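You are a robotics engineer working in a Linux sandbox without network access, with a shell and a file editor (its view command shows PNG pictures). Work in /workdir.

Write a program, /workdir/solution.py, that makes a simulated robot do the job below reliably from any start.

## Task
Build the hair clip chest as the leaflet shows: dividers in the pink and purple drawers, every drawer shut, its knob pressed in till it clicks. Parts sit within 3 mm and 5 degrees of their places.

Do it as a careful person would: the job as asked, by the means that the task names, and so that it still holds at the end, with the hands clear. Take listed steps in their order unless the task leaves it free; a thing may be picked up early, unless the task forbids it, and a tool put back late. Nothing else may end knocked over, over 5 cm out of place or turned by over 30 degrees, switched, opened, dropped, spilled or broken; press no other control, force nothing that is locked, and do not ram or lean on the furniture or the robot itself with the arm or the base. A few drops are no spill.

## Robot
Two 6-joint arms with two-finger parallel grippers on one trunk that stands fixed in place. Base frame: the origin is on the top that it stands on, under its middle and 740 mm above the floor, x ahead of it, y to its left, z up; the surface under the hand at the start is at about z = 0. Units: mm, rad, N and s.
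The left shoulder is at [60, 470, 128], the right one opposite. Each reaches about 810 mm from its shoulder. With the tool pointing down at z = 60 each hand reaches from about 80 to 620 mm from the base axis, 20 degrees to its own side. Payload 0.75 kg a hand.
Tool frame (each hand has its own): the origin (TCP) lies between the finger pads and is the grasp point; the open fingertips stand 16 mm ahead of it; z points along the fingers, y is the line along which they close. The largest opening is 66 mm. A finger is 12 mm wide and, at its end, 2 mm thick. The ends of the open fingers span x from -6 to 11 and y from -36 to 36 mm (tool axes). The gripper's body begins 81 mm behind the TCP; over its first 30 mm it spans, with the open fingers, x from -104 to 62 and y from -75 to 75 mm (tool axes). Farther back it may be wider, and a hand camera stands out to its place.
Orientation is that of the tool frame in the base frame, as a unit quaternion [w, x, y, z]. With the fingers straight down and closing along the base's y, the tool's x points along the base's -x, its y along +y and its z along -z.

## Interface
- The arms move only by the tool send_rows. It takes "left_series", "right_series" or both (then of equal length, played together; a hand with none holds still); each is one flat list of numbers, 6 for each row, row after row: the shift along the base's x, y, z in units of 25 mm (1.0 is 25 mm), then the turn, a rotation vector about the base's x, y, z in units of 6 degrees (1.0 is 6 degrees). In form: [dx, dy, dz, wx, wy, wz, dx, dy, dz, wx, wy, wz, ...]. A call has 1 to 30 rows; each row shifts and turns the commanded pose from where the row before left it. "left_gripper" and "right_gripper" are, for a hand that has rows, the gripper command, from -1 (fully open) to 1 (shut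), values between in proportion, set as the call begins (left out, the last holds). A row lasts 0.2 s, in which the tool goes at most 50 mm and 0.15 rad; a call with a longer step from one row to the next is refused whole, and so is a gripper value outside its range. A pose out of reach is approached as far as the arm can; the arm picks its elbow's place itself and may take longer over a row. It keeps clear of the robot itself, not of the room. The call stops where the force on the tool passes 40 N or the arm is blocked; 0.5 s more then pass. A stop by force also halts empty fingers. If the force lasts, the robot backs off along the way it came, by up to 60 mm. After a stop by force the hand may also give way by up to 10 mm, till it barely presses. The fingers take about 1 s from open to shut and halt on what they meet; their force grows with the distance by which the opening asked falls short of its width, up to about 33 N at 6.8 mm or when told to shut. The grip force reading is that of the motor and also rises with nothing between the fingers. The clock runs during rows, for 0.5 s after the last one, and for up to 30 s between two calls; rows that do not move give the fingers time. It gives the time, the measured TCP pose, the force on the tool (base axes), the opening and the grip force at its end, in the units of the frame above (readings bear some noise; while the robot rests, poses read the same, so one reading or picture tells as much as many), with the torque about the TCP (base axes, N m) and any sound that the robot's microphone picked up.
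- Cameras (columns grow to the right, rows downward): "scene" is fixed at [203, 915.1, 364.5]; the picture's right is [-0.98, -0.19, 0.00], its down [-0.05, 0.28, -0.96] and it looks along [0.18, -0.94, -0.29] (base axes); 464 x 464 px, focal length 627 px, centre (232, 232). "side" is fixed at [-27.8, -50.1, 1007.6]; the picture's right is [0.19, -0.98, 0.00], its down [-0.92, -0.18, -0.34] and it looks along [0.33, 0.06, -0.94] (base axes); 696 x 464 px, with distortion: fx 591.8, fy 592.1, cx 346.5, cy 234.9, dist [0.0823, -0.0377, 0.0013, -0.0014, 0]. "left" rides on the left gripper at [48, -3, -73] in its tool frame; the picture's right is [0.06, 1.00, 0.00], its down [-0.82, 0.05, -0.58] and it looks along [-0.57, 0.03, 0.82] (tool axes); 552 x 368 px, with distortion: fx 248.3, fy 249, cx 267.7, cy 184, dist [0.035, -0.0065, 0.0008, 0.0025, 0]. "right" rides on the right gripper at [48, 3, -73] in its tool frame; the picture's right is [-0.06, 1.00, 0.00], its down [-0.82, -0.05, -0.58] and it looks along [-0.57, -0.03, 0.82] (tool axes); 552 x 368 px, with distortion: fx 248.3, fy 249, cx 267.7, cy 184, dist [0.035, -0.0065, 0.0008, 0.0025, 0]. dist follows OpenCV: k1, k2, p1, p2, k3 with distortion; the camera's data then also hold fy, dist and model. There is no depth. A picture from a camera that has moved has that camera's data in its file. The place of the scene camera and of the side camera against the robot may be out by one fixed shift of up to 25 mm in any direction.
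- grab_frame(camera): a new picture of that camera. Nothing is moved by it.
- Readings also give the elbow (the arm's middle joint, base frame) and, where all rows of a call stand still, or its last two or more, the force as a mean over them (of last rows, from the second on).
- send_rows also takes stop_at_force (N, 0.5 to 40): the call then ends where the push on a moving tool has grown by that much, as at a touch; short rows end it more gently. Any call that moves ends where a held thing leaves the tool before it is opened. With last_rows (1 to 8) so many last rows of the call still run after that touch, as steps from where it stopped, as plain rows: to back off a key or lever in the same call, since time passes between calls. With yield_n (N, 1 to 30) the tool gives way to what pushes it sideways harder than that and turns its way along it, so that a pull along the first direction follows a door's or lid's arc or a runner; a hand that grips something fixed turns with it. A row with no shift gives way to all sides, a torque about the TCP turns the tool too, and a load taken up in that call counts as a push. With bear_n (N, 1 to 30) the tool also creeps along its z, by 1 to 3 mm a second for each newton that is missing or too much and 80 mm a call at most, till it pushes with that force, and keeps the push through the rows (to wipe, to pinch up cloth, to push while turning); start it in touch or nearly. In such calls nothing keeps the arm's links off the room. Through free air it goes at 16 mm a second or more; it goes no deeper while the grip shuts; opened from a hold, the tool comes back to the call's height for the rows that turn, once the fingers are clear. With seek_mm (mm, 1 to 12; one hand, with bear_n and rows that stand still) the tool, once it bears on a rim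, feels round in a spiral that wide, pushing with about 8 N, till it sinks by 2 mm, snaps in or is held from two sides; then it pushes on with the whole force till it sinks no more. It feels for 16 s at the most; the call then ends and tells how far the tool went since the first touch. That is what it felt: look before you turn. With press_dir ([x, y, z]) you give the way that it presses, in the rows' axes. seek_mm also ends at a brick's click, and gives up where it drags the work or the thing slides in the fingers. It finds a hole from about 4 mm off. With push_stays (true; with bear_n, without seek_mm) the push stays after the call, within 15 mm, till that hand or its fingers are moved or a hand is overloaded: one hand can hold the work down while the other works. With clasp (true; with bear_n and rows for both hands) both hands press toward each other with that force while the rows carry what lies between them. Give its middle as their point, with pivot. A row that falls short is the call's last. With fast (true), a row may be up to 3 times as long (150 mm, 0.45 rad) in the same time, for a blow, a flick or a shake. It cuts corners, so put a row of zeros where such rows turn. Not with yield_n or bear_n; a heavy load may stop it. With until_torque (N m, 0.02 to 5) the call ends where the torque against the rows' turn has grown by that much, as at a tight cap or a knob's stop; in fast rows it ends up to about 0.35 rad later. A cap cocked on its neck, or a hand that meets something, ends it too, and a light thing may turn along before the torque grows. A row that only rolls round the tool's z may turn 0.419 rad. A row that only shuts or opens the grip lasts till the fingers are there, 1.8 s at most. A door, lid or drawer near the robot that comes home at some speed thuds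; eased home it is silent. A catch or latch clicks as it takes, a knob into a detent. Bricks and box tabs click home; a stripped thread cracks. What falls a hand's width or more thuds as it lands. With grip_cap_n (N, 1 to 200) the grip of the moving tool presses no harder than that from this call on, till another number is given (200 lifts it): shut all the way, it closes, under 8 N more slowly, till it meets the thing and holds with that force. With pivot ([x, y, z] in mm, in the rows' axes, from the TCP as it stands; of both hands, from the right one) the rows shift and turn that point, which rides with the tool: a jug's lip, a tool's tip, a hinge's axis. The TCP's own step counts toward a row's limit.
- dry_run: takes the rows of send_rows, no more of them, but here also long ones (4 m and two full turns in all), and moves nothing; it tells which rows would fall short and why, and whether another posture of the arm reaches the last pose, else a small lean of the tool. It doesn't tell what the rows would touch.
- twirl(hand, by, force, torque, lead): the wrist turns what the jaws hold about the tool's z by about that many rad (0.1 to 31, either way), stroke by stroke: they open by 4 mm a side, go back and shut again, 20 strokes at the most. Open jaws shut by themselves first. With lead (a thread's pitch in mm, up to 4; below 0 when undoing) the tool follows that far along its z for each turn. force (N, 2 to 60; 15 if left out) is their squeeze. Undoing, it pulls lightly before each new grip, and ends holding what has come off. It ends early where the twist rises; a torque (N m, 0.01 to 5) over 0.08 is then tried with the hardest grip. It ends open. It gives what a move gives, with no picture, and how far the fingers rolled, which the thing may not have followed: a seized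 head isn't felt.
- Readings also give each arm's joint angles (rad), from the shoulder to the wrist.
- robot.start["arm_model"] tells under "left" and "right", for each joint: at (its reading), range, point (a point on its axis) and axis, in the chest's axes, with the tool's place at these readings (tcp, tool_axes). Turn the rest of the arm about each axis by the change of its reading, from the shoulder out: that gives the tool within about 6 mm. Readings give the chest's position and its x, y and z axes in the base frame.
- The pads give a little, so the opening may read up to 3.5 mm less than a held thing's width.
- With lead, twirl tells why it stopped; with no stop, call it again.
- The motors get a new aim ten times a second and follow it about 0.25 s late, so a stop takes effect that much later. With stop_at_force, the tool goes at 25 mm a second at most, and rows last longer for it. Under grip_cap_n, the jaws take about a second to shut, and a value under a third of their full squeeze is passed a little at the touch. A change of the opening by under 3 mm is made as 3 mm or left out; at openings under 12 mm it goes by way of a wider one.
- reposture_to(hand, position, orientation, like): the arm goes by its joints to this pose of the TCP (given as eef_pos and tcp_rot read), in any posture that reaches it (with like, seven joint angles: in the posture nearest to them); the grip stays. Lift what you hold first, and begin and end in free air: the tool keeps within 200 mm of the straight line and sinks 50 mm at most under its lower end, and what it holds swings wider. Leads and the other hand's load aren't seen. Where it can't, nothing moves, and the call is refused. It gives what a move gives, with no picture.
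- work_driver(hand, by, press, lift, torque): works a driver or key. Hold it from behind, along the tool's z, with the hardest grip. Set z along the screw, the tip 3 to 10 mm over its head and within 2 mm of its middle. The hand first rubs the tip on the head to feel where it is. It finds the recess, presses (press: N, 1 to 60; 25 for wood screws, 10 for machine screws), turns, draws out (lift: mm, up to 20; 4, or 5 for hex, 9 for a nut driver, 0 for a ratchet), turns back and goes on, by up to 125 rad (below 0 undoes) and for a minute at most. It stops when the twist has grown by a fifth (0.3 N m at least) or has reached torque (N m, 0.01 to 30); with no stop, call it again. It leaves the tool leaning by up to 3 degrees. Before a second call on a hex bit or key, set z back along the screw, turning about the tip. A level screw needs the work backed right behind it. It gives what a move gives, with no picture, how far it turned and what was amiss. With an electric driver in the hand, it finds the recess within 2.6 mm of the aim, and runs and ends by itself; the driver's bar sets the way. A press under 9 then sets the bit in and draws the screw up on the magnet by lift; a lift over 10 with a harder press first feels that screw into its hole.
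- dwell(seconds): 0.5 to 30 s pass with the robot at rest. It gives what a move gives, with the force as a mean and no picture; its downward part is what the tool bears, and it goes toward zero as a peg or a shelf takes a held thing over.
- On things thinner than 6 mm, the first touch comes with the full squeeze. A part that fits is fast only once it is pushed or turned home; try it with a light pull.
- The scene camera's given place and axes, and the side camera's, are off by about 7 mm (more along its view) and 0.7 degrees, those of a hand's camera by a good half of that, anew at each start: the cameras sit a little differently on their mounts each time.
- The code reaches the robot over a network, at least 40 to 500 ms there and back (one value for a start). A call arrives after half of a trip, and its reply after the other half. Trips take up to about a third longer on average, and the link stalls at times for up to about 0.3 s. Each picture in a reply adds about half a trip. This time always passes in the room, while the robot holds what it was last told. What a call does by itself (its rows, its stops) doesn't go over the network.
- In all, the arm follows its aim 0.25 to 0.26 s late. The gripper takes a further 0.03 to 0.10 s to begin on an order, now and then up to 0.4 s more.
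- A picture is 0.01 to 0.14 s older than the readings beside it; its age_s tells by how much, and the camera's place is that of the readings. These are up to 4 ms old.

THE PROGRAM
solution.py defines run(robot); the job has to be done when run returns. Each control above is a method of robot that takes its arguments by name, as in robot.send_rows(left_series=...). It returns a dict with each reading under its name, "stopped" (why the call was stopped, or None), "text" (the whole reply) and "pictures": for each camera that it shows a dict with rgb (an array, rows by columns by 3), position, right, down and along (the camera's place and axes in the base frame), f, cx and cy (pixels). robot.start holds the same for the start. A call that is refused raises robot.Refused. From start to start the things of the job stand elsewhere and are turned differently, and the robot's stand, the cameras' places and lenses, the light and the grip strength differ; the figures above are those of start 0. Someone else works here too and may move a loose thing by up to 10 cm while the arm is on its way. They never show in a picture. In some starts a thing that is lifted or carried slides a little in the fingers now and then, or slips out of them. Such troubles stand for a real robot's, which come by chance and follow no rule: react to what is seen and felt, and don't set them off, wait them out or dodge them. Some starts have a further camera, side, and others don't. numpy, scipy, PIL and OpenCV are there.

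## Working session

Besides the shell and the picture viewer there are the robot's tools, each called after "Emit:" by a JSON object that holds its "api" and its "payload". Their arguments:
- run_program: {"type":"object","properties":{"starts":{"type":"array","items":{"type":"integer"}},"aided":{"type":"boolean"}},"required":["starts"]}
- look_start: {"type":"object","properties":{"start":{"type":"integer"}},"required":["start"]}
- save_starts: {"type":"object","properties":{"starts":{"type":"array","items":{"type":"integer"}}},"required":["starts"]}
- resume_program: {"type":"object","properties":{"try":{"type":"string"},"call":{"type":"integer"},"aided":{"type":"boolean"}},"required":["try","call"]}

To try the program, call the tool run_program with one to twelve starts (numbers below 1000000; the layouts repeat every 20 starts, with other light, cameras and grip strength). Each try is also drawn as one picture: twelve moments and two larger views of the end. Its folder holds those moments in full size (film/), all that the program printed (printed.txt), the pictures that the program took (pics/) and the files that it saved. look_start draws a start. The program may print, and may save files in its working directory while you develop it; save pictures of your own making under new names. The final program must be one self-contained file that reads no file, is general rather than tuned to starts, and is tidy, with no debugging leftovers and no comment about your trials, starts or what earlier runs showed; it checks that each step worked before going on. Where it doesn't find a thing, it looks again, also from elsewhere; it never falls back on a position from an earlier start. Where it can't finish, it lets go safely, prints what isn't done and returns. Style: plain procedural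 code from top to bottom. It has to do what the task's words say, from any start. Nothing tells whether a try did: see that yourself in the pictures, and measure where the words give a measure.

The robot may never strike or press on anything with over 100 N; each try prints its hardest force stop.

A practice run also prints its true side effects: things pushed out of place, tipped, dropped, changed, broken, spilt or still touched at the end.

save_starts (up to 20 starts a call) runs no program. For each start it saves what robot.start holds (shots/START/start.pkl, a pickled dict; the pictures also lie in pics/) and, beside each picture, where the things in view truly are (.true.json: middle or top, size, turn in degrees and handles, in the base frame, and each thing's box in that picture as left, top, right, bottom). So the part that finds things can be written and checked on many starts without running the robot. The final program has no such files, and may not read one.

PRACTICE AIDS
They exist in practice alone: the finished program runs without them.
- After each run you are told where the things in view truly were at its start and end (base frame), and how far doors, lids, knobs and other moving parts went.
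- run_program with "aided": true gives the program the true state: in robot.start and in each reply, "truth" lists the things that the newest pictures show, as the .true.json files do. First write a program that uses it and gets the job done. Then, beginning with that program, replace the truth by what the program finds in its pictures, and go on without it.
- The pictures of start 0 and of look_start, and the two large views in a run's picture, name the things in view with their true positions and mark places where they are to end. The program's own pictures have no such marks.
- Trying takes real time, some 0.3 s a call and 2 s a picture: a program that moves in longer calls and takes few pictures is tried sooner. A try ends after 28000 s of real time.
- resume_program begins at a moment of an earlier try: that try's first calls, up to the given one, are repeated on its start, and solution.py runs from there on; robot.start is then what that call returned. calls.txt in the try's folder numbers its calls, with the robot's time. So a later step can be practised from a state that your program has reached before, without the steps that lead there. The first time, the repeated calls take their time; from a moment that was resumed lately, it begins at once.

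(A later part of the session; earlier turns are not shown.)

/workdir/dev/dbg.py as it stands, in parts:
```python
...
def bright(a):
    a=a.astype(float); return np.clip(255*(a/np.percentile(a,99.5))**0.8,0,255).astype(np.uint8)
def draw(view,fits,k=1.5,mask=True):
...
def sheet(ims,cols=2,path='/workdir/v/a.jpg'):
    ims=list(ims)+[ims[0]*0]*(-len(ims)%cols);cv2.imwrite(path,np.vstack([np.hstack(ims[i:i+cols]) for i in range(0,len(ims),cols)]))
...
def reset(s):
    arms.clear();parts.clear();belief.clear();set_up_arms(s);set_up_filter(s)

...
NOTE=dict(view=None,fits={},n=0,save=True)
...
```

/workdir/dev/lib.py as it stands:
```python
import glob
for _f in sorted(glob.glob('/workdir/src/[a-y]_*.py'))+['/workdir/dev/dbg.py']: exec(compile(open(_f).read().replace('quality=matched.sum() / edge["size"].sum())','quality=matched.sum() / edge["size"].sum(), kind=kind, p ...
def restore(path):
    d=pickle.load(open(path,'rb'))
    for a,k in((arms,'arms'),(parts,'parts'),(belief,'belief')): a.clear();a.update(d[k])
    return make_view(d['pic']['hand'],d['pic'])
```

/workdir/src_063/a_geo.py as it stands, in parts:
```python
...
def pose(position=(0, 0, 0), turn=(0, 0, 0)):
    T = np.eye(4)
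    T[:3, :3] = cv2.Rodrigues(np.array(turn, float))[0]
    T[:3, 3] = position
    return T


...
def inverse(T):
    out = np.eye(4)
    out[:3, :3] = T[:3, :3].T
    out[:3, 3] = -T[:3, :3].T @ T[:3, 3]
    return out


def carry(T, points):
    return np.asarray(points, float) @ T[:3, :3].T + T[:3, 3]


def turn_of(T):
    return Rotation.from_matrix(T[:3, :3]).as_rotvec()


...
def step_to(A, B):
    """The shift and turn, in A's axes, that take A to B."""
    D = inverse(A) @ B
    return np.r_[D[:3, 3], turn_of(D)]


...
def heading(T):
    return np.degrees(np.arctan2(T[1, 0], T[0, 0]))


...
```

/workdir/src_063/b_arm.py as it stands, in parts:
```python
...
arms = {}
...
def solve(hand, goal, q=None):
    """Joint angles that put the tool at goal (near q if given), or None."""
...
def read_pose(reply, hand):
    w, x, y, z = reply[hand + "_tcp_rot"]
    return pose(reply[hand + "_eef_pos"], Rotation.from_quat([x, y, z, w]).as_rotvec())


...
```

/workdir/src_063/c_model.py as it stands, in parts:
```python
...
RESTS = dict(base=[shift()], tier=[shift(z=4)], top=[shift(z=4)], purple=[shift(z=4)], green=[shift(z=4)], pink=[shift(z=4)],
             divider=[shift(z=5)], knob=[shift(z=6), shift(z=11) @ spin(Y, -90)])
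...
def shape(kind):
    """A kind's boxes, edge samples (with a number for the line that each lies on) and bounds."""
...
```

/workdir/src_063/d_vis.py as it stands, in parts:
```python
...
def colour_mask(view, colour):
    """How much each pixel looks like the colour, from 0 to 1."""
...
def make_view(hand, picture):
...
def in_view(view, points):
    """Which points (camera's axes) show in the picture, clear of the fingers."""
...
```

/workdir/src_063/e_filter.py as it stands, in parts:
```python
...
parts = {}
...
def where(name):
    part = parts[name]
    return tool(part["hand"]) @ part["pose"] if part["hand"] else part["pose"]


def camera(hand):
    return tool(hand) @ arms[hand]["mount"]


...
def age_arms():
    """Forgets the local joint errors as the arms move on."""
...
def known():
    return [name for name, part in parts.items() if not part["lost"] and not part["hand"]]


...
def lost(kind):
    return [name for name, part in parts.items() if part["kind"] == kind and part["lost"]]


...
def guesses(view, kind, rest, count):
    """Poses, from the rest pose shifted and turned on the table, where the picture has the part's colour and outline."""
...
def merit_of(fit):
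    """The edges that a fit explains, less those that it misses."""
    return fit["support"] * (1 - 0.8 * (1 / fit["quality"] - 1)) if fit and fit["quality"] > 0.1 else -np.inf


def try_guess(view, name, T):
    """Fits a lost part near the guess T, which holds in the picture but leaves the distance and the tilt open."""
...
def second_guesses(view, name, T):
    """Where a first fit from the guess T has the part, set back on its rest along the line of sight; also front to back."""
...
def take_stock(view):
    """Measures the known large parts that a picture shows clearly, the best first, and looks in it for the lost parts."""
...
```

View /workdir/v/a.jpg

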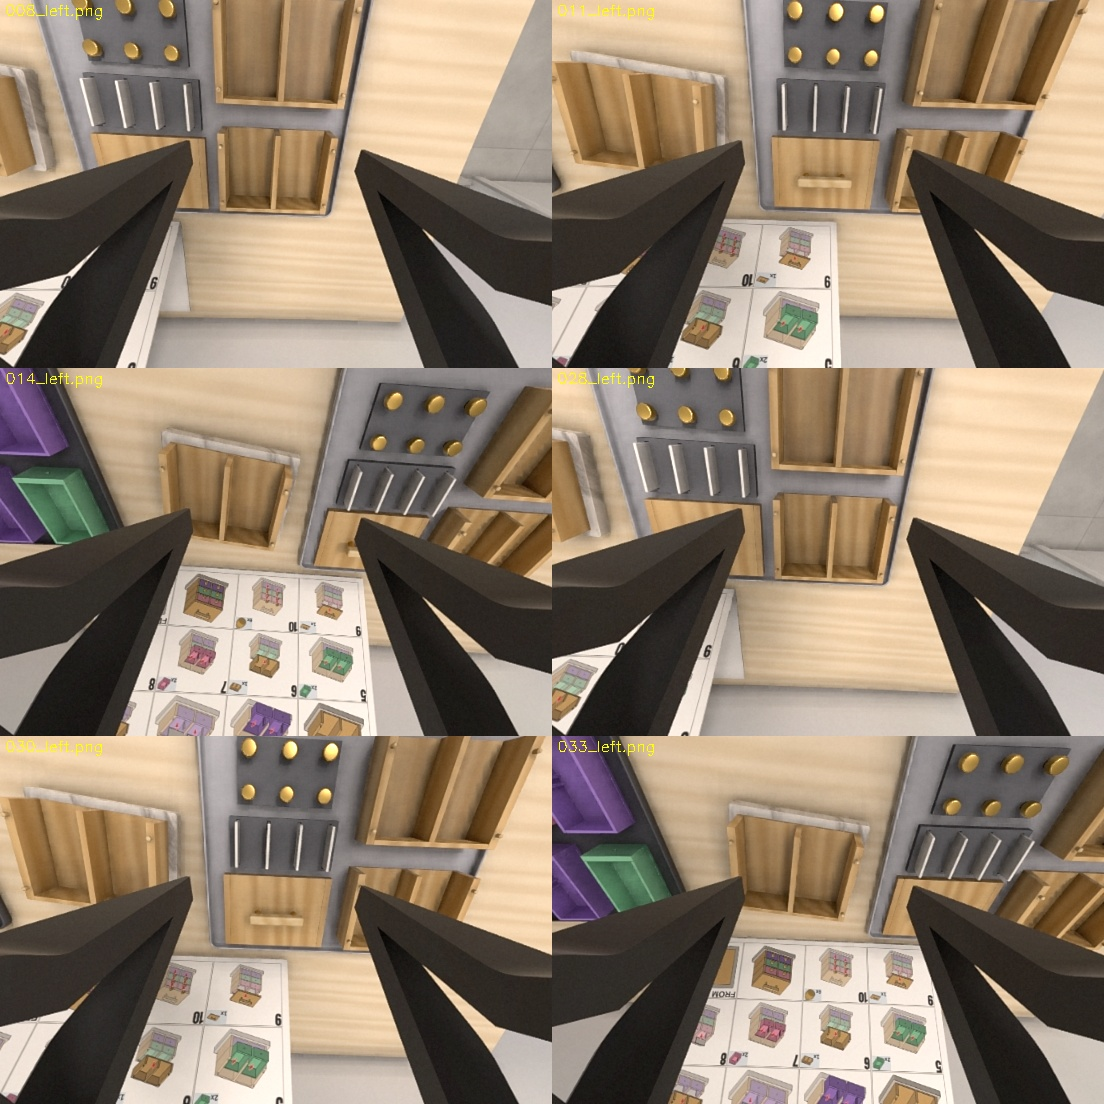

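```bash
cd /workdir && cat src/d_vis.py | sed -n 1,140p; echo ......; sed -n 1,112p src/f_hands.py; echo ......; sed -n '/^def run/,$p' src/g_steps.py; cat dev/mk.sh dev/x3.py dev/dbg.py
```

```text
# ---------------------------------------------------------------- pictures

# The finger's outline in tool axes, with y counted outward from the middle of its pad.
FINGER_LINES = np.array([[(13.35, 14.8, -13.9), (7.57, 2.83, 14.3)], [(8.48, 0.14, 16.0), (-2.0, -0.16, 15.4)],
                         [(-2.9, 0.11, 14.6), (-21.26, 5.19, -36.1)]])
FINGER_HULLS = [[(8.5, 0, 16), (7.6, 2.8, 16), (-2.4, 0, 16), (19.7, 28, -45), (-30, 7.5, -60), (-30, 40, -60)],
                [(25.2, 5, -45), (25.2, 70, -45), (-30, 7.5, -60), (-30, 70, -60)]]
TABLE_CHROMA, GREY_CHROMA = np.array([0.32, 0.03]), np.array([0.06, 0.0])
LINE_ERROR = 0.1


def project(view, points):
    """Pixels of points given in the camera's axes."""
    z = np.maximum(points[..., 2], 1.0)
    x, y = points[..., 0] / z, points[..., 1] / z
    k1, k2, p1, p2, k3 = view["dist"]
    r = np.minimum(x * x + y * y, 3.0)
    g = 1 + r * (k1 + r * (k2 + r * k3))
    return np.stack([view["f"] * (x * g + 2 * p1 * x * y + p2 * (r + 2 * x * x)) + view["cx"] - 0.5,
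                     view["fy"] * (y * g + p1 * (r + 2 * y * y) + 2 * p2 * x * y) + view["cy"] - 0.5], -1)


def rays(view, pixels):
    K = np.array([[view["f"], 0, view["cx"] - 0.5], [0, view["fy"], view["cy"] - 0.5], [0, 0, 1]])
    flat = cv2.undistortPoints(np.array(pixels, float).reshape(-1, 1, 2), K, np.array(view["dist"], float)).reshape(-1, 2)
    return np.c_[flat, np.ones(len(flat))]


def pixel_jacobian(view, T, points):
    """Pixels of a part's points, and how they move with small steps of the part."""
    pixels = project(view, carry(T, points))
    steps = np.diag([1e-2] * 3 + [1e-4] * 3)
    return pixels, np.stack([(project(view, carry(nudge(T, s), points)) - pixels) / s.sum() for s in steps], -1)


def sample(image, pixels, how=cv2.INTER_LINEAR):
    grid = pixels.reshape(len(pixels), -1, 2).astype(np.float32)
    return cv2.remap(image, grid, None, how, borderMode=cv2.BORDER_REPLICATE).reshape(pixels.shape[:-1] + image.shape[2:])


def blur(image, sigma):
    return cv2.GaussianBlur(image.astype(np.float32), (0, 0), sigma)


def chroma(rgb):
    L = np.log(blur(rgb, 1.0) + 6)
    return np.dstack([L[..., 0] - L[..., 2], L[..., 1] - (L[..., 0] + L[..., 2]) / 2])


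def balance_colours(hand, view):
    """Finds the camera's colour cast from the two commonest bright colours: neutral grey and the warmer table."""
    c, light = blur(chroma(view["rgb"]), 2.0), blur(view["rgb"].mean(2), 1.0)
    bright = light > 0.6 * np.percentile(light, 90)

    def like(colour, warmth):
        return bright & (np.abs(c - colour - (warmth, 0)) < (0.07, 0.12)).all(2)

    warmth = max(np.arange(-0.3, 0.35, 0.02), key=lambda u: like(TABLE_CHROMA, u).mean() * like(GREY_CHROMA, u).mean())
    table = like(TABLE_CHROMA, warmth)
    arms[hand]["cast"] = np.median(c[table], axis=0) - TABLE_CHROMA
    arms[hand]["light"] = float(np.median(light[table]))


def colour_mask(view, colour):
    """How much each pixel looks like the colour, from 0 to 1."""
    if colour not in view:
        u, v = np.moveaxis(view["chroma"], 2, 0)
        light = blur(view["rgb"].mean(2), 0.7) / arms[view["hand"]]["light"]
        ridge = cv2.morphologyEx(light, cv2.MORPH_TOPHAT, np.ones((11, 11), np.uint8))
        margins = dict(ridge=[(0.3 - np.abs(u - 0.03)) / 0.06, (0.12 - np.abs(v)) / 0.05, (light - 0.72) / 0.15,
                              (ridge - 0.25) / 0.15],
                       wood=[(u - 0.5) / 0.12, (v + 0.08) / 0.05, (0.2 * u + 0.05 - v) / 0.05],
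                       brass=[(u - 0.62) / 0.12, (v - 0.2 * u + 0.02) / 0.03],
                       purple=[(-0.16 - v) / 0.08, (0.06 - u) / 0.1], pink=[(-0.13 - v) / 0.08, (u - 0.12) / 0.1],
                       green=[(v - 0.16) / 0.08, (0.25 - u) / 0.1],
                       white=[(0.2 - np.abs(u - 0.03)) / 0.06, (0.1 - np.abs(v)) / 0.05, (light - 0.66) / 0.12])[colour]
        view[colour] = (np.clip(0.5 + np.min(margins, axis=0), 0, 1) * view["free"]).astype(np.float32)
    return view[colour]


def finger_points(points, width):
    """Points of one finger's outline for both fingers, in tool axes."""
    one = np.array(points, float) + (0, width / 2, 0)
    return one * (1, -1, 1), one


def make_view(hand, picture):
    arm = arms[hand]
    view = dict(picture, hand=hand, fy=picture.get("fy", picture["f"]), dist=picture.get("dist", [0.0] * 5))
    view["smooth"] = blur(view["rgb"], 0.7) * (110 / arm["light"])
    view["chroma"] = chroma(view["rgb"]) - arm["cast"]
    covered = np.zeros(view["rgb"].shape[:2], np.uint8)
    for hull in FINGER_HULLS:
        for points in finger_points(hull, arm["width"]):
            pixels = project(view, carry(inverse(arm["mount"]), points))
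            cv2.fillConvexPoly(covered, cv2.convexHull(pixels.round().astype(np.int32)), 1)
    view["free"] = cv2.dilate(covered, np.ones((7, 7), np.uint8)) == 0
    return view


def in_view(view, points):
    """Which points (camera's axes) show in the picture, clear of the fingers."""
    pixels = project(view, points)
    height, width = view["free"].shape
    good = (points[..., 2] > 15) & (pixels > 3).all(-1) & (pixels < (width - 4, height - 4)).all(-1)
    at = np.where(good[..., None], pixels, 0).astype(int)
    return good & view["free"][at[..., 1], at[..., 0]]


def edge_offsets(image, pixels, normals, reach):
    """Along each normal: the offsets tried, where the change peaks (finely), and the change there."""
    offsets = np.arange(-reach - 1, reach + 1.01, 0.5)
    across = pixels[:, None] + normals[:, None] * offsets[:, None]
    side = normals[:, None, ::-1] * (1, -1)
    profile = sum(sample(image, across + side * s, cv2.INTER_CUBIC) for s in (-1.2, 0, 1.2)) / 3
    change = np.linalg.norm(profile[:, 2:] - profile[:, :-2], axis=2)
    before, here, after = change[:, :-2], change[:, 1:-1], change[:, 2:]
    peaks = (here >= after) & (here > before)
    fine = offsets[2:-2] + 0.25 * peaks * (before - after) / np.minimum(before - 2 * here + after, -1e-6)
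    return fine, here * peaks


def find_mount(hand, picture, reply):
    """Where the camera sits on the hand, from the outline of the open fingers. Returns its covariance."""
    arm = arms[hand]
    axes = np.array([picture["right"], picture["down"], picture["along"]]).T
    nominal = inverse(read_pose(reply, hand)) @ pose(picture["position"], turn_of(axes))
    arm["mount"] = nominal
    view = make_view(hand, picture)
    along = np.concatenate([[a + (b - a) * f for f in np.linspace(*span)]
                            for (a, b), span in zip(FINGER_LINES, ((0.03, 0.97, 20), (0.2, 0.8, 6), (0.03, 0.97, 20)))])
    ahead = along + 0.3 * np.repeat(unit(FINGER_LINES[:, 1] - FINGER_LINES[:, 0]), (20, 6, 20), axis=0)
    points, further = np.vstack(finger_points(along, arm["width"])), np.vstack(finger_points(ahead, arm["width"]))
    seen = carry(inverse(nominal), points)
    tangents = unit(project(view, carry(inverse(nominal), further)) - project(view, seen))
    outward = tangents[:, ::-1] * (-1, 1) * np.sign(points[:, 1:2])
    light = np.log(blur(view["rgb"].max(2), 2.0) + 30)
    grid = np.stack(np.meshgrid(np.arange(-9, 10), np.arange(-9, 10), np.arange(-18, 19, 1.5)), -1).reshape(-1, 3)
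......


# ---------------------------------------------------------------- moving among the parts

PARK = dict(left=shift(250, 300, 230) @ DOWN, right=shift(270, -300, 230) @ DOWN)
BODY = np.array([(x, y, z) for x in np.linspace(-104, 62, 8) for y in np.linspace(-75, 75, 7) for z in (-81, -110)]
                + [(x, y, -62) for x in (30, 64) for y in (-21, 0, 21)]
                + [(x, y, z) for x in (-35, 35) for y in (-35, 35) for z in (-140, -170, -200)])


def other_hand(hand):
    return "left" if hand == "right" else "right"


def held(hand):
    return next((name for name, part in parts.items() if part["hand"] == hand), None)


def clashes(points, margin, but=None):
    """Whether any of the points comes within the margin of a known part."""
    for name in known():
        form, p = shape(parts[name]["kind"]), carry(inverse(where(name)), points)
        if name != but and ((p > form["low"] - margin) & (p < form["high"] + margin)).all(1).any():
            return True
    return False


def cramped(T, name):
    """Whether the gripper's body at T is behind the robot, or near the table, the wall, the pole or another part."""
    points = carry(T, BODY)
    near_room = (points < (-20, WALL_Y + 10, 13)).any(1)
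    near_pole = np.linalg.norm(points[:, :2], axis=1) < np.where(points[:, 2] < 120, 66, 25)
    return near_room.any() or near_pole.any() or clashes(points, np.array([12, 12, 4]), name)


def stop_leaning(robot, hand):
    """Takes the hand off the chest if it holds that down."""
    arm = arms[hand]
    if arm["leaning"] is not None:
        push, arm["leaning"] = arm["leaning"], None
        bear(robot, hand, arm["q"], push, 0 * push)
        move(robot, hand, shift(z=35) @ tool(hand), pace=10)


def travel(robot, hand, goal):
    """Rises till all is clear, crosses by the joints so that the wrist turns the way it can, and comes down to the goal."""
    stop_leaning(robot, hand)
    here, name = tool(hand), held(hand)
    points = np.vstack([BODY, *finger_points(FINGER_HULLS[0], arms[hand]["width"])]
                       + ([carry(parts[name]["pose"], shape(parts[name]["kind"])["edges"][::5, :3])] if name else []))
    for height in np.arange(min(here[2, 3], goal[2, 3]), 330, 15):
        up, over = (shift(z=max(0.0, height - T[2, 3])) @ T for T in (here, goal))
        rise, end = line(hand, true_joints(hand), [up], 15.0), solve(hand, over)
        if end is None:
            raise Trouble("a pose is out of reach")
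        count = int(max(np.abs(end - rise[-1]).max() / 0.11, norm(over[:3, 3] - up[:3, 3]) / 28)) + 2
        across = []
        for f in (1 - np.cos(np.linspace(0, np.pi, count + 1)[1:])) / 4 + np.linspace(0, 0.5, count + 1)[1:]:
            between = rise[-1] + (end - rise[-1]) * f
            T = chain(hand, between)[0]
            raised = solve(hand, shift(z=max(0.0, height - T[2, 3])) @ T, between)
            across.append(off_wall(hand, between if raised is None else raised))
        swept = np.vstack([carry(chain(hand, q)[0], points) for q in rise[-1:] + across])
        if swept[:, 2].min() > 45 and not clashes(swept, np.array([25, 25, 18])):
            break
    drive(robot, hand, [readings_for(hand, off_wall(hand, q)) for q in rise + across + line(hand, end, [goal], 15.0)])


def park(robot, hand):
    if norm(tool(hand)[:3, 3] - PARK[hand][:3, 3]) > 40:
        travel(robot, hand, PARK[hand])


def make_way(robot, hand, point):
    """Parks the other hand, unless that holds the chest down well away from the point."""
    other = other_hand(hand)
    if arms[other]["leaning"] is None or point[1] < tool(other)[1, 3] + 130:
        park(robot, other)


def grasps(point, turns, leans):
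    """Tool poses in a part's axes with the pads at the point, each with a cost: the first lean is the best."""
    return [(shift(*point) @ spin(Z, turn) @ spin(Y, -lean) @ DOWN @ pose(-PAD), abs(lean - leans[0]) / 100)
            for turn in turns for lean in leans]


def easiest(hand, options, *places):
    """The grasp that strains the arm least with the part at and just above these places, and its cost."""
    costs = [cost + strain(hand, *[shift(z=rise) @ T @ G for T in places for rise in (0, 45)]) for G, cost in options]
    return options[int(np.argmin(costs))][0], min(costs)


# ---------------------------------------------------------------- looking for parts

SURVEY_ROWS = (318, 200, 430)


def look_down(robot, hand, point, distance, leans=(0, 15, 30, 45)):
    """A picture from above with the point clear of the fingers, or None if the arm can't get there."""
    options = [(G @ shift(0.325 * distance - 17, 0, -distance), cost + 0.3 * (turn != 0)) for turn in (0, 40, -40, 80, -80)
               for G, cost in grasps((0, 0, 0), (turn,), leans)]
    costs = [np.inf if cramped(pose(point) @ G, None) else cost + strain(hand, pose(point) @ G) for G, cost in options]
    if min(costs) == np.inf:
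        return None
    make_way(robot, hand, point)
    travel(robot, hand, pose(point) @ options[int(np.argmin(costs))][0])
    set_grip(robot, hand, 66)
    return look(robot, hand)


def survey(robot, rows, kind=None):
    """Looks the table over in rows, with each hand on its own side, till a part of the kind is found."""
......
def run(robot):
    for state in (arms, parts, belief, strays, maybe_tipped, shapes, sounds):
        state.clear()
    set_up_arms(robot.start)
    set_up_filter(robot.start)
    to_do = ["purple drawers", "their dividers", "first tier", "green drawers", "second tier", "pink drawers",
             "their dividers", "top", "knobs"]
    try:
        for hand in arms:
            take_command(robot, hand)
        build(robot, to_do)
    except (Trouble, robot.Refused):
        print("Not done:", ", ".join(to_do))
    try:
        attempt(robot, clear_hands)
    except (Trouble, robot.Refused):
        print("The hands could not be cleared.")
#!/bin/bash
cd /workdir; cat src/[a-y]_*.py dev/dbg.py dev/$1.py | sed 's/quality=matched.sum() \/ edge\["size"\].sum())/quality=matched.sum() \/ edge["size"].sum(), kind=kind, pixels=pixels, matched=matched \/ edge["size"])/' > solution.py; python3 -m py_compile solution.py
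RESUME=('042_start95',32)
UNTIL=None
class Halt(BaseException): pass
_attempt,_run,_take=attempt,run,take_command
DONE=[];STEP=[0]
def attempt(robot,step,*a):
    k=STEP[0];STEP[0]+=1
    if k<len(DONE): return DONE[k]
    r=_attempt(robot,step,*a);DONE.append(r)
    log('== %d %s %s at call %d t=%.0f cpu=%.0f'%(k,step.__name__,r,robot.n,robot.t,time.process_time()))
    pickle.dump(dict(arms=arms,parts=parts,belief=belief,strays=strays,n=robot.n,done=DONE),open('cp_%d.pk'%k,'wb'))
    if k==UNTIL: raise Halt
    return r
def run(robot):
    try:
        if robot.start['t']>1:
            path='/workdir/runs/%s/cp_%d.pk'%RESUME
            robot=resume(robot,path);DONE.extend(pickle.load(open(path,'rb'))['done'])
            try: build(robot,list(range(9)))
            except (Trouble,robot.Refused) as e: print('Not done',e)
            attempt(robot,clear_hands)
        else: _run(Proxy(robot))
    except Halt: pass
import pickle,time,sys
np.set_printoptions(precision=2,suppress=True,linewidth=200)
def bright(a):
    a=a.astype(float); return np.clip(255*(a/np.percentile(a,99.5))**0.8,0,255).astype(np.uint8)
def draw(view,fits,k=1.5,mask=True):
    im=cv2.resize(bright(view['rgb'][:,:,::-1]),None,fx=k,fy=k,interpolation=cv2.INTER_CUBIC)
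    if mask:
        for c in cv2.findContours((~view['free']).astype(np.uint8),cv2.RETR_LIST,cv2.CHAIN_APPROX_SIMPLE)[0]: cv2.polylines(im,[(c*k).astype(np.int32)],True,(255,255,0))
    for f in fits:
        if not f: continue
        for u,m in zip(f['pixels'],f['matched']): cv2.circle(im,tuple(np.round(((u+.5)*k-.5)*8).astype(int)),8,(0,255,0) if m>.4 else (0,0,255),-1,cv2.LINE_AA,3)
        cv2.putText(im,'%s %.2f'%(f['kind'][:3],f['quality']),tuple((f['pixels'].mean(0)*k-(30,0)).astype(int)),0,.45,(255,0,0),1,cv2.LINE_AA)
    return im
def sheet(ims,cols=2,path='/workdir/v/a.jpg'):
    ims=list(ims)+[ims[0]*0]*(-len(ims)%cols);cv2.imwrite(path,np.vstack([np.hstack(ims[i:i+cols]) for i in range(0,len(ims),cols)]))
def kind_of(n):
    for k in('base','tier','top','divider','purple','green','pink','knob'):
        if k in n: return k
def truth_pose(t): return shift(t['centre'][0],t['centre'][1],t['foot_top_z'][0])@spin(Z,t['yaw'])
def reset(s):
    arms.clear();parts.clear();belief.clear();set_up_arms(s);set_up_filter(s)

LOGF=[]
def log(*a):
    if not LOGF: LOGF.append(open('out.txt','w'))
    print(*a,file=LOGF[0],flush=True)
def snap(view,fits,name):
    cv2.imwrite(name+'.jpg',draw(view,fits))
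def keep(view,name):
    pickle.dump(dict(pic={k:view[k] for k in('rgb','f','fy','cx','cy','dist','hand')},arms=arms,parts=parts,belief=belief),open(name+'.pkl','wb'))
def see_all(robot,h,name,kinds=('base','tier','purple','green','pink')):
    v=look(robot,h);F=[];msg=''
    share=lambda n:in_view(v,carry(expect(h,n)[0],shape(parts[n]['kind'])['edges'][:,:3])).mean()
    for n in sorted(parts,key=lambda n:-share(n)):
        T=expect(h,n)[0]
        if share(n)<.35 or T[2,3]>380 or parts[n]['kind'] not in kinds: continue
        f=measure(v,n);F.append(f)
        if f:
            msg+=' %s %.2f (%.1f)'%(n,f['quality'],norm(carry(f['pose'],(0,0,20))-carry(T,(0,0,20))))
            if f['quality']>.6: absorb(h,n,f)
    log(name,h,msg);snap(v,F,name);keep(v,name);return v
def from_truth(s):
    c={}
    for t in sorted(s['truth'],key=lambda t:(round(t['centre'][0]/60),t['centre'][1])):
        k=kind_of(t['name']);c[k]=c.get(k,0)+1
        put(k+('' if k in('base','top') else str(c[k])),truth_pose(t),sigmas(np.array([7,7,.5]),np.array([.2,.2,2])),k)
NOTE=dict(view=None,fits={},n=0,save=True)
def note(view,name,slack,fit):
    if view is not NOTE['view']:
        NOTE.update(view=view,fits={},n=getattr(NOTE.get('robot'),'n',NOTE['n']+1))
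        if NOTE['save']: keep(view,'%04d'%NOTE['n'])
    NOTE['fits'][name]=fit
    h=view['hand']
    log('    [%d %s] %s s%g'%(NOTE['n'],h[0],name,slack),'none' if not fit else 'q%.2f n%d chi%.0f'%(fit['quality'],fit['support'],surprise(h,name,fit)),step_to(expect(h,name)[0],fit['pose'])*[1,1,1,57,57,57] if fit else '')
    if NOTE['save']: cv2.imwrite('%04d.jpg'%NOTE['n'],draw(view,NOTE['fits'].values()))
class Proxy:
    def __init__(s,r,n=0): s.r=r;s.n=n;s.start=r.start;s.Refused=r.Refused;NOTE['robot']=s;s.last=r.start;s.t=0
    def __getattr__(s,k):
        def f(**a):
            s.n+=1;x=getattr(s.r,k)(**a);s.last=x;s.t=x.get('t',s.t)
            if x.get('truth'): s.truth=x['truth']
            if x['stopped']: log('  STOP',s.n,x['stopped'])
            for l in x['text'].split('\n'):
                if l and k!='grab_frame' and not l.startswith(('t:','left_','right_','chest ','left joints allow','right joints allow','stops so far','stopped in')): log('  TEXT',s.n,l)
            return x
        return f
def checkpoint(robot,tag):
    log('== %s at call %d t=%.0f cpu=%.0f'%(tag,robot.n,robot.t,time.process_time()))
    pickle.dump(dict(arms=arms,parts=parts,belief=belief,strays=strays,n=robot.n),open('cp_%s.pk'%tag,'wb'))
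def resume(robot,path):
    d=pickle.load(open(path,'rb'))
    for a,k in((arms,'arms'),(parts,'parts'),(belief,'belief')): a.clear();a.update(d[k])
    strays.update(d.get('strays',{}))
    for p in parts.values(): p.setdefault('carrier',None)
    if parts['base']['built']: shape('base')['edges']=shape('base')['edges'][shape('base')['edges'][:,2]>PLINTH+.1]
    return Proxy(robot,d['n'])
```

Emit:
{"api": "save_starts", "payload": {"starts": [191]}}

```text
shots/191: start.pkl, pics/000_scene.true.json, pics/000_right.true.json, pics/000_left.true.json, pics/000_side.true.json
```

```bash
cd /workdir && ls shots | tr '\n' ' '; nproc; cat dev/rp2.py | head -40
```

```text
0 1 10 11 12 127 13 14 15 16 17 18 19 191 2 3 4 5 6 7 8 9 2
exec(open('/workdir/dev/lib.py').read())
import re,os
log=lambda *a:None
note=lambda *a:None
def replay(d,seed):
    t=open(d+'/out.txt').read()
    seq=sorted({int(n) for n,h in re.findall(r'\[(\d+) ([lr])\]',t) if h=='l' and int(n)<=11})
    for k,n in enumerate(seq):
        s=pickle.load(open('%s/%04d.pkl'%(d,n),'rb'))
        if k==0:
            for a,key in((arms,'arms'),(parts,'parts'),(belief,'belief')): a.clear();a.update(s[key])
            for p in parts.values(): p['lost']=True
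            if seed: arms['left']['offset']=arms['left']['offset']+np.random.default_rng(seed).normal(0,.012,6)
        else:
            arms['left'].update(q=s['arms']['left']['q'],width=s['arms']['left']['width']);age_arms()
        v=make_view('left',s['pic']);take_stock(v)
    return ''.join(str(len(loose(k))) for k in ('base','tier','top','divider','knob')),float(round(tool('left')[2,3],1))
for d in sorted(glob.glob('/workdir/runs/04[69]_*'))[int(sys.argv[1])::2]:
    print(d[14:],[replay(d,seed) for seed in range(3)],flush=True)
```

```bash
cd /workdir && cat > dev/rp3.py <<'E'
exec(open('/workdir/dev/lib.py').read())
import json,os
NOTE['save']=False
def log(*a): print(*a)
s=pickle.load(open('/workdir/shots/191/start.pkl','rb'))
reset(s)
print({h:(arms[h]['cast'],arms[h]['light']) for h in arms})
nom={}
for h in arms:
    p=s['pictures'][h]
    nom[h]=inverse(read_pose(s,h))@pose(p['position'],turn_of(np.array([p['right'],p['down'],p['along']]).T))
    print(h,'mount off',step_to(nom[h],arms[h]['mount'])*[1,1,1,57,57,57])
def load(f):
    h=f.split('_')[-1][:-4];p=json.load(open(f[:-4]+'.json'));p['rgb']=cv2.imread(f)[:,:,::-1].copy()
    T=pose(p['position'],turn_of(np.array([p['right'],p['down'],p['along']]).T))@inverse(nom[h])
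    arms[h]['q']=solve(h,T);arms[h]['width']=66.;age_arms()
    return make_view(h,p)
if __name__=='__main__':
    ims=[]
    for f in sorted(glob.glob('/workdir/runs/065_start191/pics/*.png'))[4:4+int(sys.argv[1])]:
        v=load(f);print('=====',os.path.basename(f));take_stock(v)
        print({n:(where(n)[:3,3].round(0),round(heading(where(n)))) for n in known() if parts[n]['kind'] in('base','tier','top')},len(known()),arms[v['hand']]['offset'])
        m=colour_mask(v,'wood');ims+=[bright(v['rgb'][:,:,::-1]),cv2.cvtColor((m*255).astype(np.uint8),cv2.COLOR_GRAY2BGR)]
    sheet(ims[:12],4)
E
python3 dev/rp3.py 6 | cut -c1-260
```

```text
{'left': (array([0.07, 0.01]), 90.38886260986328), 'right': (array([0.01, 0.03]), 98.37349700927734)}
left mount off [-2.88 -2.82  0.18 -0.02 -0.02  0.11]
right mount off [ 4.89 -4.81 -1.23  0.1   0.08 -0.01]
===== 008_left.png
    [1 l] tier 1 s-1 q0.90 n126 chi0 [ 0.21 -1.83  0.42  0.04 -0.01  0.09]
    [1 l] top s-1 q0.78 n35 chi1181 [-29.4    0.1  -81.68  -0.23   3.67   0.16]
    [1 l] divider 1 s-1 q0.98 n22 chi0 [-0.7   0.36 -1.2  -0.    0.03  1.04]
    [1 l] divider 2 s-1 q0.97 n21 chi0 [ 2.83  1.21 -0.31  0.08 -0.04  3.44]
    [1 l] divider 3 s-1 q0.97 n19 chi0 [-3.03 -0.7  -0.17 -0.1   0.03 -1.27]
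    [1 l] divider 4 s-1 q0.94 n18 chi1 [ 1.07 -0.31  0.1  -0.11  0.09  0.25]
    [1 l] knob 1 s-1 q0.92 n8 chi1 [-0.42 -0.17 -0.1   0.01  0.01  0.02]
    [1 l] knob 2 s-1 q0.92 n8 chi2 [ 0.09  0.71 -0.11  0.01  0.02  0.09]
    [1 l] knob 3 s-1 q0.85 n7 chi0 [ 0.35 -0.76 -0.09 -0.01  0.01 -0.06]
    [1 l] knob 4 s-1 q0.89 n6 chi1 [ 0.41  0.79 -0.09 -0.01  0.01 -0.02]
    [1 l] knob 5 s-1 q0.91 n5 chi1 [-1.06  1.49 -0.01 -0.01 -0.01 -0.36]
{'tier 1': (array([389., 383.,   5.]), -89)} 10 [-0.  0. -0.  0.  0.  0.]
===== 011_left.png
    [2 l] tier 2 s-1 q0.91 n136 chi25 [-10.22  -4.97  17.11  -0.19  -0.56   0.01]
    [2 l] top s-1 q0.97 n56 chi27 [-21.12 -15.36 -11.83   0.02  -0.53  -2.67]
    [2 l] knob 6 s-1 q0.89 n6 chi2 [-1.1   1.4  -0.02 -0.01  0.01 -0.29]
{'tier 1': (array([404., 377.,   5.]), -91), 'tier 2': (array([343.,  16.,  11.]), -98), 'top': (array([414., 215.,  -1.]), 89)} 13 [ 0.01  0.05 -0.05 -0.01  0.01 -0.02]
===== 014_left.png
    [3 l] tier 2 s0 q0.89 n120 chi14 [ 4.13 -3.63 -2.57  0.1   0.34  0.1 ]
    [3 l] green 1 s-1 q0.93 n88 chi3 [ 10.36   7.02 -12.13   0.2   -0.21   0.02]
{'tier 1': (array([392., 377.,   4.]), -92), 'tier 2': (array([329.,  19.,  12.]), -98), 'top': (array([401., 218.,  -0.]), 88)} 14 [ 0.03 -0.02 -0.02 -0.01  0.05 -0.01]
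===== 018_right.png
    [4 r] top s0 q0.95 n49 chi4 [ -0.43   3.53 -10.09   1.55   1.52   2.9 ]
    [4 r] green 1 s0 q0.89 n71 chi7 [ 4.63  5.88  0.65  0.3  -0.81  0.6 ]
    [4 r] tier 2 s0 q0.89 n129 chi14 [ 0.79 -1.74  4.79 -0.38 -0.29 -0.13]
    [4 r] purple 1 s-1 q0.92 n151 chi9 [ 1.95  0.97 -4.04 -0.01 -0.48 -0.01]
    [4 r] pink 1 s-1 q0.87 n110 chi8 [ 2.38  0.48 -3.11 -0.2  -0.49 -0.26]
{'tier 1': (array([392., 390.,   4.]), -89), 'tier 2': (array([343.,  32.,  16.]), -96), 'top': (array([407., 233.,   2.]), 91)} 16 [ 0.01  0.01 -0.   -0.01 -0.05  0.02]
===== 021_right.png
    [5 r] purple 1 s0 q0.97 n97 chi0 [ 0.49  0.02  0.79 -0.05  0.03 -0.  ]
    [5 r] pink 1 s0 q0.96 n126 chi1 [-0.3  -0.05  0.04 -0.06 -0.    0.  ]
    [5 r] green 1 s0 q0.93 n86 chi2 [ 0.11 -0.04 -0.59  0.06  0.02 -0.1 ]
    [5 r] tier 2 s0 q0.92 n139 chi1 [-0.04  0.16 -0.4   0.02  0.07  0.01]
    [5 r] purple 2 s-1 q0.86 n96 chi3 [ 0.53  0.99 -2.62  0.12 -0.11  0.02]
    [5 r] green 2 s-1 q0.97 n123 chi4 [ 0.94 -0.04 -1.98 -0.04 -0.35 -0.08]
{'tier 1': (array([392., 389.,   4.]), -89), 'tier 2': (array([343.,  31.,  17.]), -96), 'top': (array([407., 232.,   2.]), 91)} 18 [ 0.01  0.    0.   -0.01 -0.05  0.02]
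===== 024_right.png
    [6 r] green 2 s0 q0.94 n100 chi1 [ 0.58 -0.5   0.42 -0.   -0.02  0.02]
    [6 r] pink 1 s0 q0.94 n118 chi6 [-0.29  0.02 -0.17  0.14  0.58  0.02]
    [6 r] purple 1 s0 q0.89 n99 chi7 [-0.2  -0.09 -0.23 -0.12  0.43  0.1 ]
    [6 r] pink 2 s-1 q0.87 n87 chi2 [-0.05  0.57 -1.39  0.14 -0.01  0.02]
{'tier 1': (array([392., 388.,   4.]), -89), 'tier 2': (array([342.,  30.,  17.]), -96), 'top': (array([406., 231.,   2.]), 91)} 19 [ 0.01 -0.01  0.01 -0.01 -0.05  0.03]
```

```bash
cd /workdir && cat src/c_model.py; sed -n '/^def attempt/,/^def clear_hands/p' src/g_steps.py; sed -n '/^def build/,/^def run/p' src/g_steps.py; grep -n "^def " src/g_steps.py src/f_hands.py | cut -d: -f3 | tr '\n' ' '
```

```text
# ---------------------------------------------------------------- the parts' shapes
# A part's origin is the middle of its foot; x runs along its width and its front faces -y.

PLINTH, FLOOR, STOREY = 18.0, 4.3, 39.2
DRAWERS = ("purple", "green", "pink")
DRAWER_HEIGHT, RIB_HEIGHT, HOLE_HEIGHT = 34.0, 27.4, 17.0
DIVIDER_PLACE = shift(0, 3.05, 3.8)


def tier_boxes(z):
    top = z + STOREY
    return [(-68, 68, -50, 50, z, z + FLOOR), (-68, -60, -50, 50, z, top), (60, 68, -50, 50, z, top),
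            (-68, 68, 44.8, 50, z, top), (-3, 3, -50, 50, z, top)]


DRAWER_BOXES = [(-28, 28, -47, 47, 0, 3), (-28, -25, -47, 47, 0, DRAWER_HEIGHT), (25, 28, -47, 47, 0, DRAWER_HEIGHT),
                (-28, 28, 44, 47, 0, DRAWER_HEIGHT), (-28, 28, -47, -41, 0, DRAWER_HEIGHT)]
RIB_BOXES = [(x, x + 5, y, y + 2.6, 0, RIB_HEIGHT) for x in (-26.8, 21.8) for y in (-1.65, 5.15)]
KNOB_PROFILE = [(0.7, 0), (0.7, 1.3), (1.4, 2.05), (5.6, 2.05), (5.6, 4.8), (6.3, 4.8), (10.5, 3.3), (11.2, 3.3),
                (11.2, 6.7), (12, 7.5), (19.2, 7.5), (20.2, 6.7), (20.2, 0)]
BOXES = dict(base=tier_boxes(PLINTH) + [(-78, 78, -59, 59, 0, PLINTH)], tier=tier_boxes(0),
             top=[(-68, 68, -50, 50, 0, 10), (-33, 33, -6, 6, 26, 36)], divider=[(-24.5, 24.5, -1.5, 1.5, 0, 28)],
             purple=DRAWER_BOXES + RIB_BOXES, green=DRAWER_BOXES, pink=DRAWER_BOXES + RIB_BOXES,
             rack=[(-40, 40, -40, 40, -5, 7)],
             knob=[(-a, a, -b, b, 12, 19) for a, b in ((7.1, 2.4), (5.3, 5.3), (2.4, 7.1))]
             + [(-3.1, 3.1, -3.1, 3.1, 6, 6.5), (-2.5, 2.5, -2.5, 2.5, 6, 20), (-1, 1, -1, 1, 0, 6)])
COLOUR = dict(base="wood", tier="wood", top="wood", divider="white", purple="purple", green="green", pink="pink",
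              knob="brass", rack=None)
COUNTS = dict(base=1, tier=2, top=1, purple=2, green=2, pink=2, divider=4, knob=6)
# How each kind may rest: on the table, on a tray, in a rack, or lying.
RESTS = dict(base=[shift()], tier=[shift(z=4)], top=[shift(z=4)], purple=[shift(z=4)], green=[shift(z=4)], pink=[shift(z=4)],
             divider=[shift(z=5)], knob=[shift(z=6), shift(z=11) @ spin(Y, -90)])
# How a drawer may have tipped over: onto an end, onto a side, or upside down.
TIPPED_RESTS = [shift(0, -17, 47) @ spin(X, -90), shift(-17, 0, 28) @ spin(Y, 90), shift(z=34) @ spin(Y, 180)]
LIKE_SIDES = dict(top=[shift(), spin(Z, 180)], divider=[shift(), spin(Z, 180)], knob=[spin(Z, a) for a in range(0, 360, 30)])
shapes = {}


def inside(boxes, points):
    return ((points[:, None] > boxes[:, 0::2]) & (points[:, None] < boxes[:, 1::2])).all(2).any(1)


def hidden(boxes, eye, points):
    """Which points a box hides from the eye."""
    d = points - eye + 1e-9
    low, high = (boxes[:, 0::2] + 0.15 - eye) / d[:, None], (boxes[:, 1::2] - 0.15 - eye) / d[:, None]
    enter, leave = np.minimum(low, high).max(2), np.maximum(low, high).min(2)
    return ((enter < leave) & (enter < 1) & (leave > 0)).any(1)


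def box_edges(boxes, spacing):
    """Samples of the outer edges: point, the normals of the two faces, the length that each stands for."""
    rows = []
    for box in boxes:
        for a in range(3):
            b, c = (a + 1) % 3, (a + 2) % 3
            length = box[2 * a + 1] - box[2 * a]
            count = max(1, int(round(length / spacing)))
            for i, j in ((0, 0), (0, 1), (1, 0), (1, 1)):
                for k in range(count):
                    point = np.zeros(3)
                    point[[a, b, c]] = box[2 * a] + (k + 0.5) * length / count, box[2 * b + i], box[2 * c + j]
                    rows.append(np.r_[point, np.eye(3)[b] * (2 * i - 1), np.eye(3)[c] * (2 * j - 1), length / count])
    E = np.array(rows)
    p, m, n = E[:, :3], 0.2 * E[:, 3:6], 0.2 * E[:, 6:9]
    return np.unique(E[~(inside(boxes, p + m - n) | inside(boxes, p - m + n) | inside(boxes, p + m + n))].round(4), axis=0)


def round_edges(profile):
    """The like for a turned part: its rims, and the lines between narrow facets along it."""
    rows = []
    profile = np.array(profile, float)
    runs = unit(np.diff(profile, axis=0))
    for angle in np.arange(36) * 10.0:
        here, before, after = (spin(Z, angle + d)[:3, :3] for d in (0, -5, 5))
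        normals = [np.array([dz, 0, -dr]) for dz, dr in runs]
        for k, ((z0, r0), (z1, r1)) in enumerate(zip(profile[:-1], profile[1:])):
            if k and runs[k - 1, 0] * runs[k, 1] < runs[k - 1, 1] * runs[k, 0] and (r0 > 4 or angle % 30 == 0):
                length = r0 / (5.7 if r0 > 4 else 1.9)
                rows.append(np.r_[here @ (r0, 0, z0), here @ normals[k - 1], here @ normals[k], length])
            for f in (np.arange(int(z1 - z0)) + 0.5) / max(int(z1 - z0), 1):
                point = here @ (r0 + f * (r1 - r0), 0, z0 + f * (z1 - z0))
                rows.append(np.r_[point, before @ normals[k], after @ normals[k], 1])
    return np.array(rows)


def shape(kind):
    """A kind's boxes, edge samples (with a number for the line that each lies on) and bounds."""
    if kind not in shapes:
        boxes = np.array(BOXES[kind], float)
        E = round_edges(KNOB_PROFILE) if kind == "knob" else box_edges(boxes, 1.5 if kind == "divider" else 3.0)
        if kind == "base":
            E = E[(np.abs(E[:, 0]) < 69) | (np.abs(E[:, 1]) < 50.5)]
        if kind == "top":
            E = E[E[:, 2] < 11]
        if kind in DRAWERS:
            faint = (np.abs(E[:, 0]) < 24.5) & (np.abs(E[:, 1]) < 9) & ((E[:, 1] > 7) | (E[:, 4] + E[:, 7] == 0))
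            ring = [np.array([np.cos(a), 0, np.sin(a)]) for a in np.arange(12) * np.pi / 6]
            E = np.r_[E[~faint], [np.r_[2.6 * r + (0, -47, HOLE_HEIGHT), -Y, -r, 1.5] for r in ring]]
        lines = np.c_[E[:, 3:9].round(), (E[:, :3] * E[:, 3:6]).sum(1).round(), (E[:, :3] * E[:, 6:9]).sum(1).round()]
        E = np.c_[E, np.unique(lines + 0.0, axis=0, return_inverse=True)[1].ravel()]
        shapes[kind] = dict(boxes=boxes, edges=E, low=boxes[:, 0::2].min(0), high=boxes[:, 1::2].max(0))
    return shapes[kind]
def attempt(robot, step, *arguments):
    """Carries a step out, trying again after trouble."""
    for tries_left in (4, 3, 2, 1, 0):
        try:
            return step(robot, *arguments)
        except (Trouble, robot.Refused) as trouble:
            print("Trouble:", trouble)
            log('TROUBLE', trouble)
            recover(robot, afresh=tries_left in (3, 1))
            if not tries_left:
                raise


def build(robot, to_do):
    """Goes through the leaflet, striking each finished stage off the list."""
    attempt(robot, survey, SURVEY_ROWS[:1])
    attempt(robot, place_base)
    storey, drawers = "base", []
    for colour in DRAWERS:
        pair = []
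        for side in (-1, 1):
            pair.append(attempt(robot, put_drawer, colour, storey, side))
            attempt(robot, shut_drawer, pair[-1], storey, side)
        to_do.pop(0)
        if colour != "green":
            for drawer in pair:
                attempt(robot, seat_divider, attempt(robot, put_divider, drawer, storey), drawer, storey)
            to_do.pop(0)
        drawers += [(drawer, storey) for drawer in reversed(pair)]
        below, storey = storey, attempt(robot, put_on, "top" if colour == "pink" else "tier", storey)
        attempt(robot, check_on, storey, below)
        to_do.pop(0)
    for drawer, storey in drawers:
        attempt(robot, put_knob, drawer, storey)
    to_do.pop(0)


def clear_hands(robot):
def build(robot, to_do):
    """Goes through the leaflet, striking each finished stage off the list."""
    attempt(robot, survey, SURVEY_ROWS[:1])
    attempt(robot, place_base)
    storey, drawers = "base", []
    for colour in DRAWERS:
        pair = []
        for side in (-1, 1):
            pair.append(attempt(robot, put_drawer, colour, storey, side))
            attempt(robot, shut_drawer, pair[-1], storey, side)
        to_do.pop(0)
        if colour != "green":
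            for drawer in pair:
                attempt(robot, seat_divider, attempt(robot, put_divider, drawer, storey), drawer, storey)
            to_do.pop(0)
        drawers += [(drawer, storey) for drawer in reversed(pair)]
        below, storey = storey, attempt(robot, put_on, "top" if colour == "pink" else "tier", storey)
        attempt(robot, check_on, storey, below)
        to_do.pop(0)
    for drawer, storey in drawers:
        attempt(robot, put_knob, drawer, storey)
    to_do.pop(0)


def clear_hands(robot):
    for hand in arms:
        if held(hand):
            set_down(robot, hand)
    for hand in arms:
        park(robot, hand)


def run(robot):
def chest_spot() def base_route(hand, G, share) def plan_base() def slide_base(robot, hand, G, share) def place_base(robot) def seat_on(storey) def drawer_place(storey, side) def put_drawer(robot, colour, storey, side) def shut_drawer(robot, name, storey, side) def put_divider(robot, drawer, storey) def divider_rise(robot, name, drawer, storey) def seat_divider(robot, name, drawer, storey) def watch_seam(robot, storey) def gap_under(name, storey) def put_on(robot, kind, storey) def check_on(robot, name, storey) def hold_down(robot) def hole(drawer, out) def ajar(drawer, storey) def clicked() def pin_depth(name, drawer) def lead_pin(robot, name, drawer, storey) def press_home(robot, inward, most) def beside(drawer, storey) def insert_knob(robot, drawer, storey) def put_knob(robot, drawer, storey) def attempt(robot, step, *arguments) def build(robot, to_do) def clear_hands(robot) def run(robot) def other_hand(hand) def held(hand) def clashes(points, margin, but=None) def cramped(T, name) def stop_leaning(robot, hand) def travel(robot, hand, goal) def park(robot, hand) def make_way(robot, hand, point) def grasps(point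, turns, leans) def easiest(hand, options, *places) def look_down(robot, hand, point, distance, leans=(0, 15, 30, 45)) def survey(robot, rows, kind=None) def look_for(robot, hand, kind, point, distance) def find(robot, hand, kind) def sight_all(robot, hand, *names) def must_see(robot, hand, *names) def grip_holds(hand) def choose_grasp(hands, name, options, *places) def take_hold(hand, name, G) def choose_rest(view, name) def rake(robot, hand, goal) def pick(robot, hand, name, G, width, opening) def spare_place(kind) def spare_drawer_grips() def plan_regrasp(name) def look_from_beside(robot, name) def shift_aside(robot, name) def fetch(robot, hand, kind, *places) def holding(name, place) def offset(name, place, point=(0, 0, 0)) def line_up(robot, hand, name, mouth, way, side_step, point=(0, 0, 0)) def work_in(robot, hand, name, at, way, watch, eye=None, point=(0, 0, 0), push=5.5, depth=2.2, force=0) def set_down(robot, hand) def back_out(robot, hand) def recover(robot, afresh) 
```

```bash
cd /workdir && cat > dev/rp4.py <<'E'
__name__='x'
exec(open('/workdir/dev/rp3.py').read())
fs=sorted(glob.glob('/workdir/runs/065_start191/pics/*.png'))[4:]
log=lambda *a:None
take_stock(load(fs[0]))
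v=load(fs[1])
F=[]
for kind in ('base','tier'):
    n=lost(kind)[0]
    for rest in RESTS[kind]:
        for g in guesses(v,kind,rest,len(lost(kind))+2+2*(kind=='base')):
            sg=second_guesses(v,n,g)
            print(kind,'guess',g[:3,3].round(),round(heading(g)),len(sg))
            for T in sg:
                f=try_guess(v,n,T)
                if f:
                    pl=camera('left')@f['pose']
                    print('     ',pl[:3,3].round(),round(heading(pl)),'q%.2f n%d merit %.0f whole %.2f'%(f['quality'],f['support'],merit_of(f),in_view(v,carry(f['pose'],shape(kind)['edges'][:,:3])).mean()))
                    F.append((merit_of(f),f))
F.sort(key=lambda e:-e[0])
b=[f for m,f in F if f['kind']=='base'][:1]+[f for m,f in F if f['kind']=='tier'][:1]
sheet([draw(v,[f],2.5)[:600,:700] for f in b])
E
python3 dev/rp4.py | cut -c1-200
```

```text
{'left': (array([0.07, 0.01]), 90.38886260986328), 'right': (array([0.01, 0.03]), 98.37349700927734)}
left mount off [-2.88 -2.82  0.18 -0.02 -0.02  0.11]
right mount off [ 4.89 -4.81 -1.23  0.1   0.08 -0.01]
base guess [341.  24.   0.] 79 2
      [334.  26.   3.] 84 q0.67 n132 merit 81 whole 0.75
      [339.  26.   4.] -96 q0.82 n143 merit 119 whole 0.74
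base guess [341.  24.   0.] -101 2
      [339.  26.   4.] -96 q0.82 n143 merit 119 whole 0.74
      [334.  26.   3.] 84 q0.67 n132 merit 81 whole 0.75
base guess [252. 375.   0.] 93 2
      [253. 380. -13.] 91 q0.73 n135 merit 96 whole 0.69
      [254. 380. -14.] -89 q0.77 n156 merit 119 whole 0.68
base guess [252. 375.   0.] -87 2
      [254. 380. -14.] -89 q0.77 n156 merit 119 whole 0.68
      [253. 380. -13.] 91 q0.73 n135 merit 96 whole 0.69
base guess [357.   4.   0.] 173 0
base guess [357.   4.   0.] -7 0
base guess [302. 375.   0.] 83 0
base guess [302. 375.   0.] -97 0
base guess [392. 234.   0.] 92 0
base guess [392. 234.   0.] -88 0
tier guess [345.  15.   4.] 83 2
      [339.  25.  21.] 85 q0.70 n127 merit 84 whole 0.73
      [339.  26.  21.] -96 q0.91 n136 merit 126 whole 0.75
tier guess [345.  15.   4.] -97 2
      [339.  26.  21.] -96 q0.91 n136 merit 126 whole 0.75
      [339.  25.  21.] 85 q0.70 n127 merit 85 whole 0.73
tier guess [257. 383.   4.] 101 2
      [253. 381.   3.] 91 q0.86 n128 merit 112 whole 0.68
      [254. 381.   3.] -89 q0.90 n153 merit 140 whole 0.68
tier guess [257. 383.   4.] -79 2
      [254. 381.   3.] -89 q0.90 n153 merit 140 whole 0.68
      [253. 381.   3.] 91 q0.86 n128 merit 112 whole 0.68
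tier guess [296. 379.   4.] 85 2
      [286. 382.   3.] 91 q0.48 n95 merit 13 whole 1.00
      [284. 382.   3.] -89 q0.53 n105 merit 32 whole 1.00
tier guess [296. 379.   4.] -95 2
      [284. 382.   3.] -89 q0.54 n106 merit 33 whole 1.00
      [286. 382.   3.] 91 q0.49 n97 merit 18 whole 1.00
```

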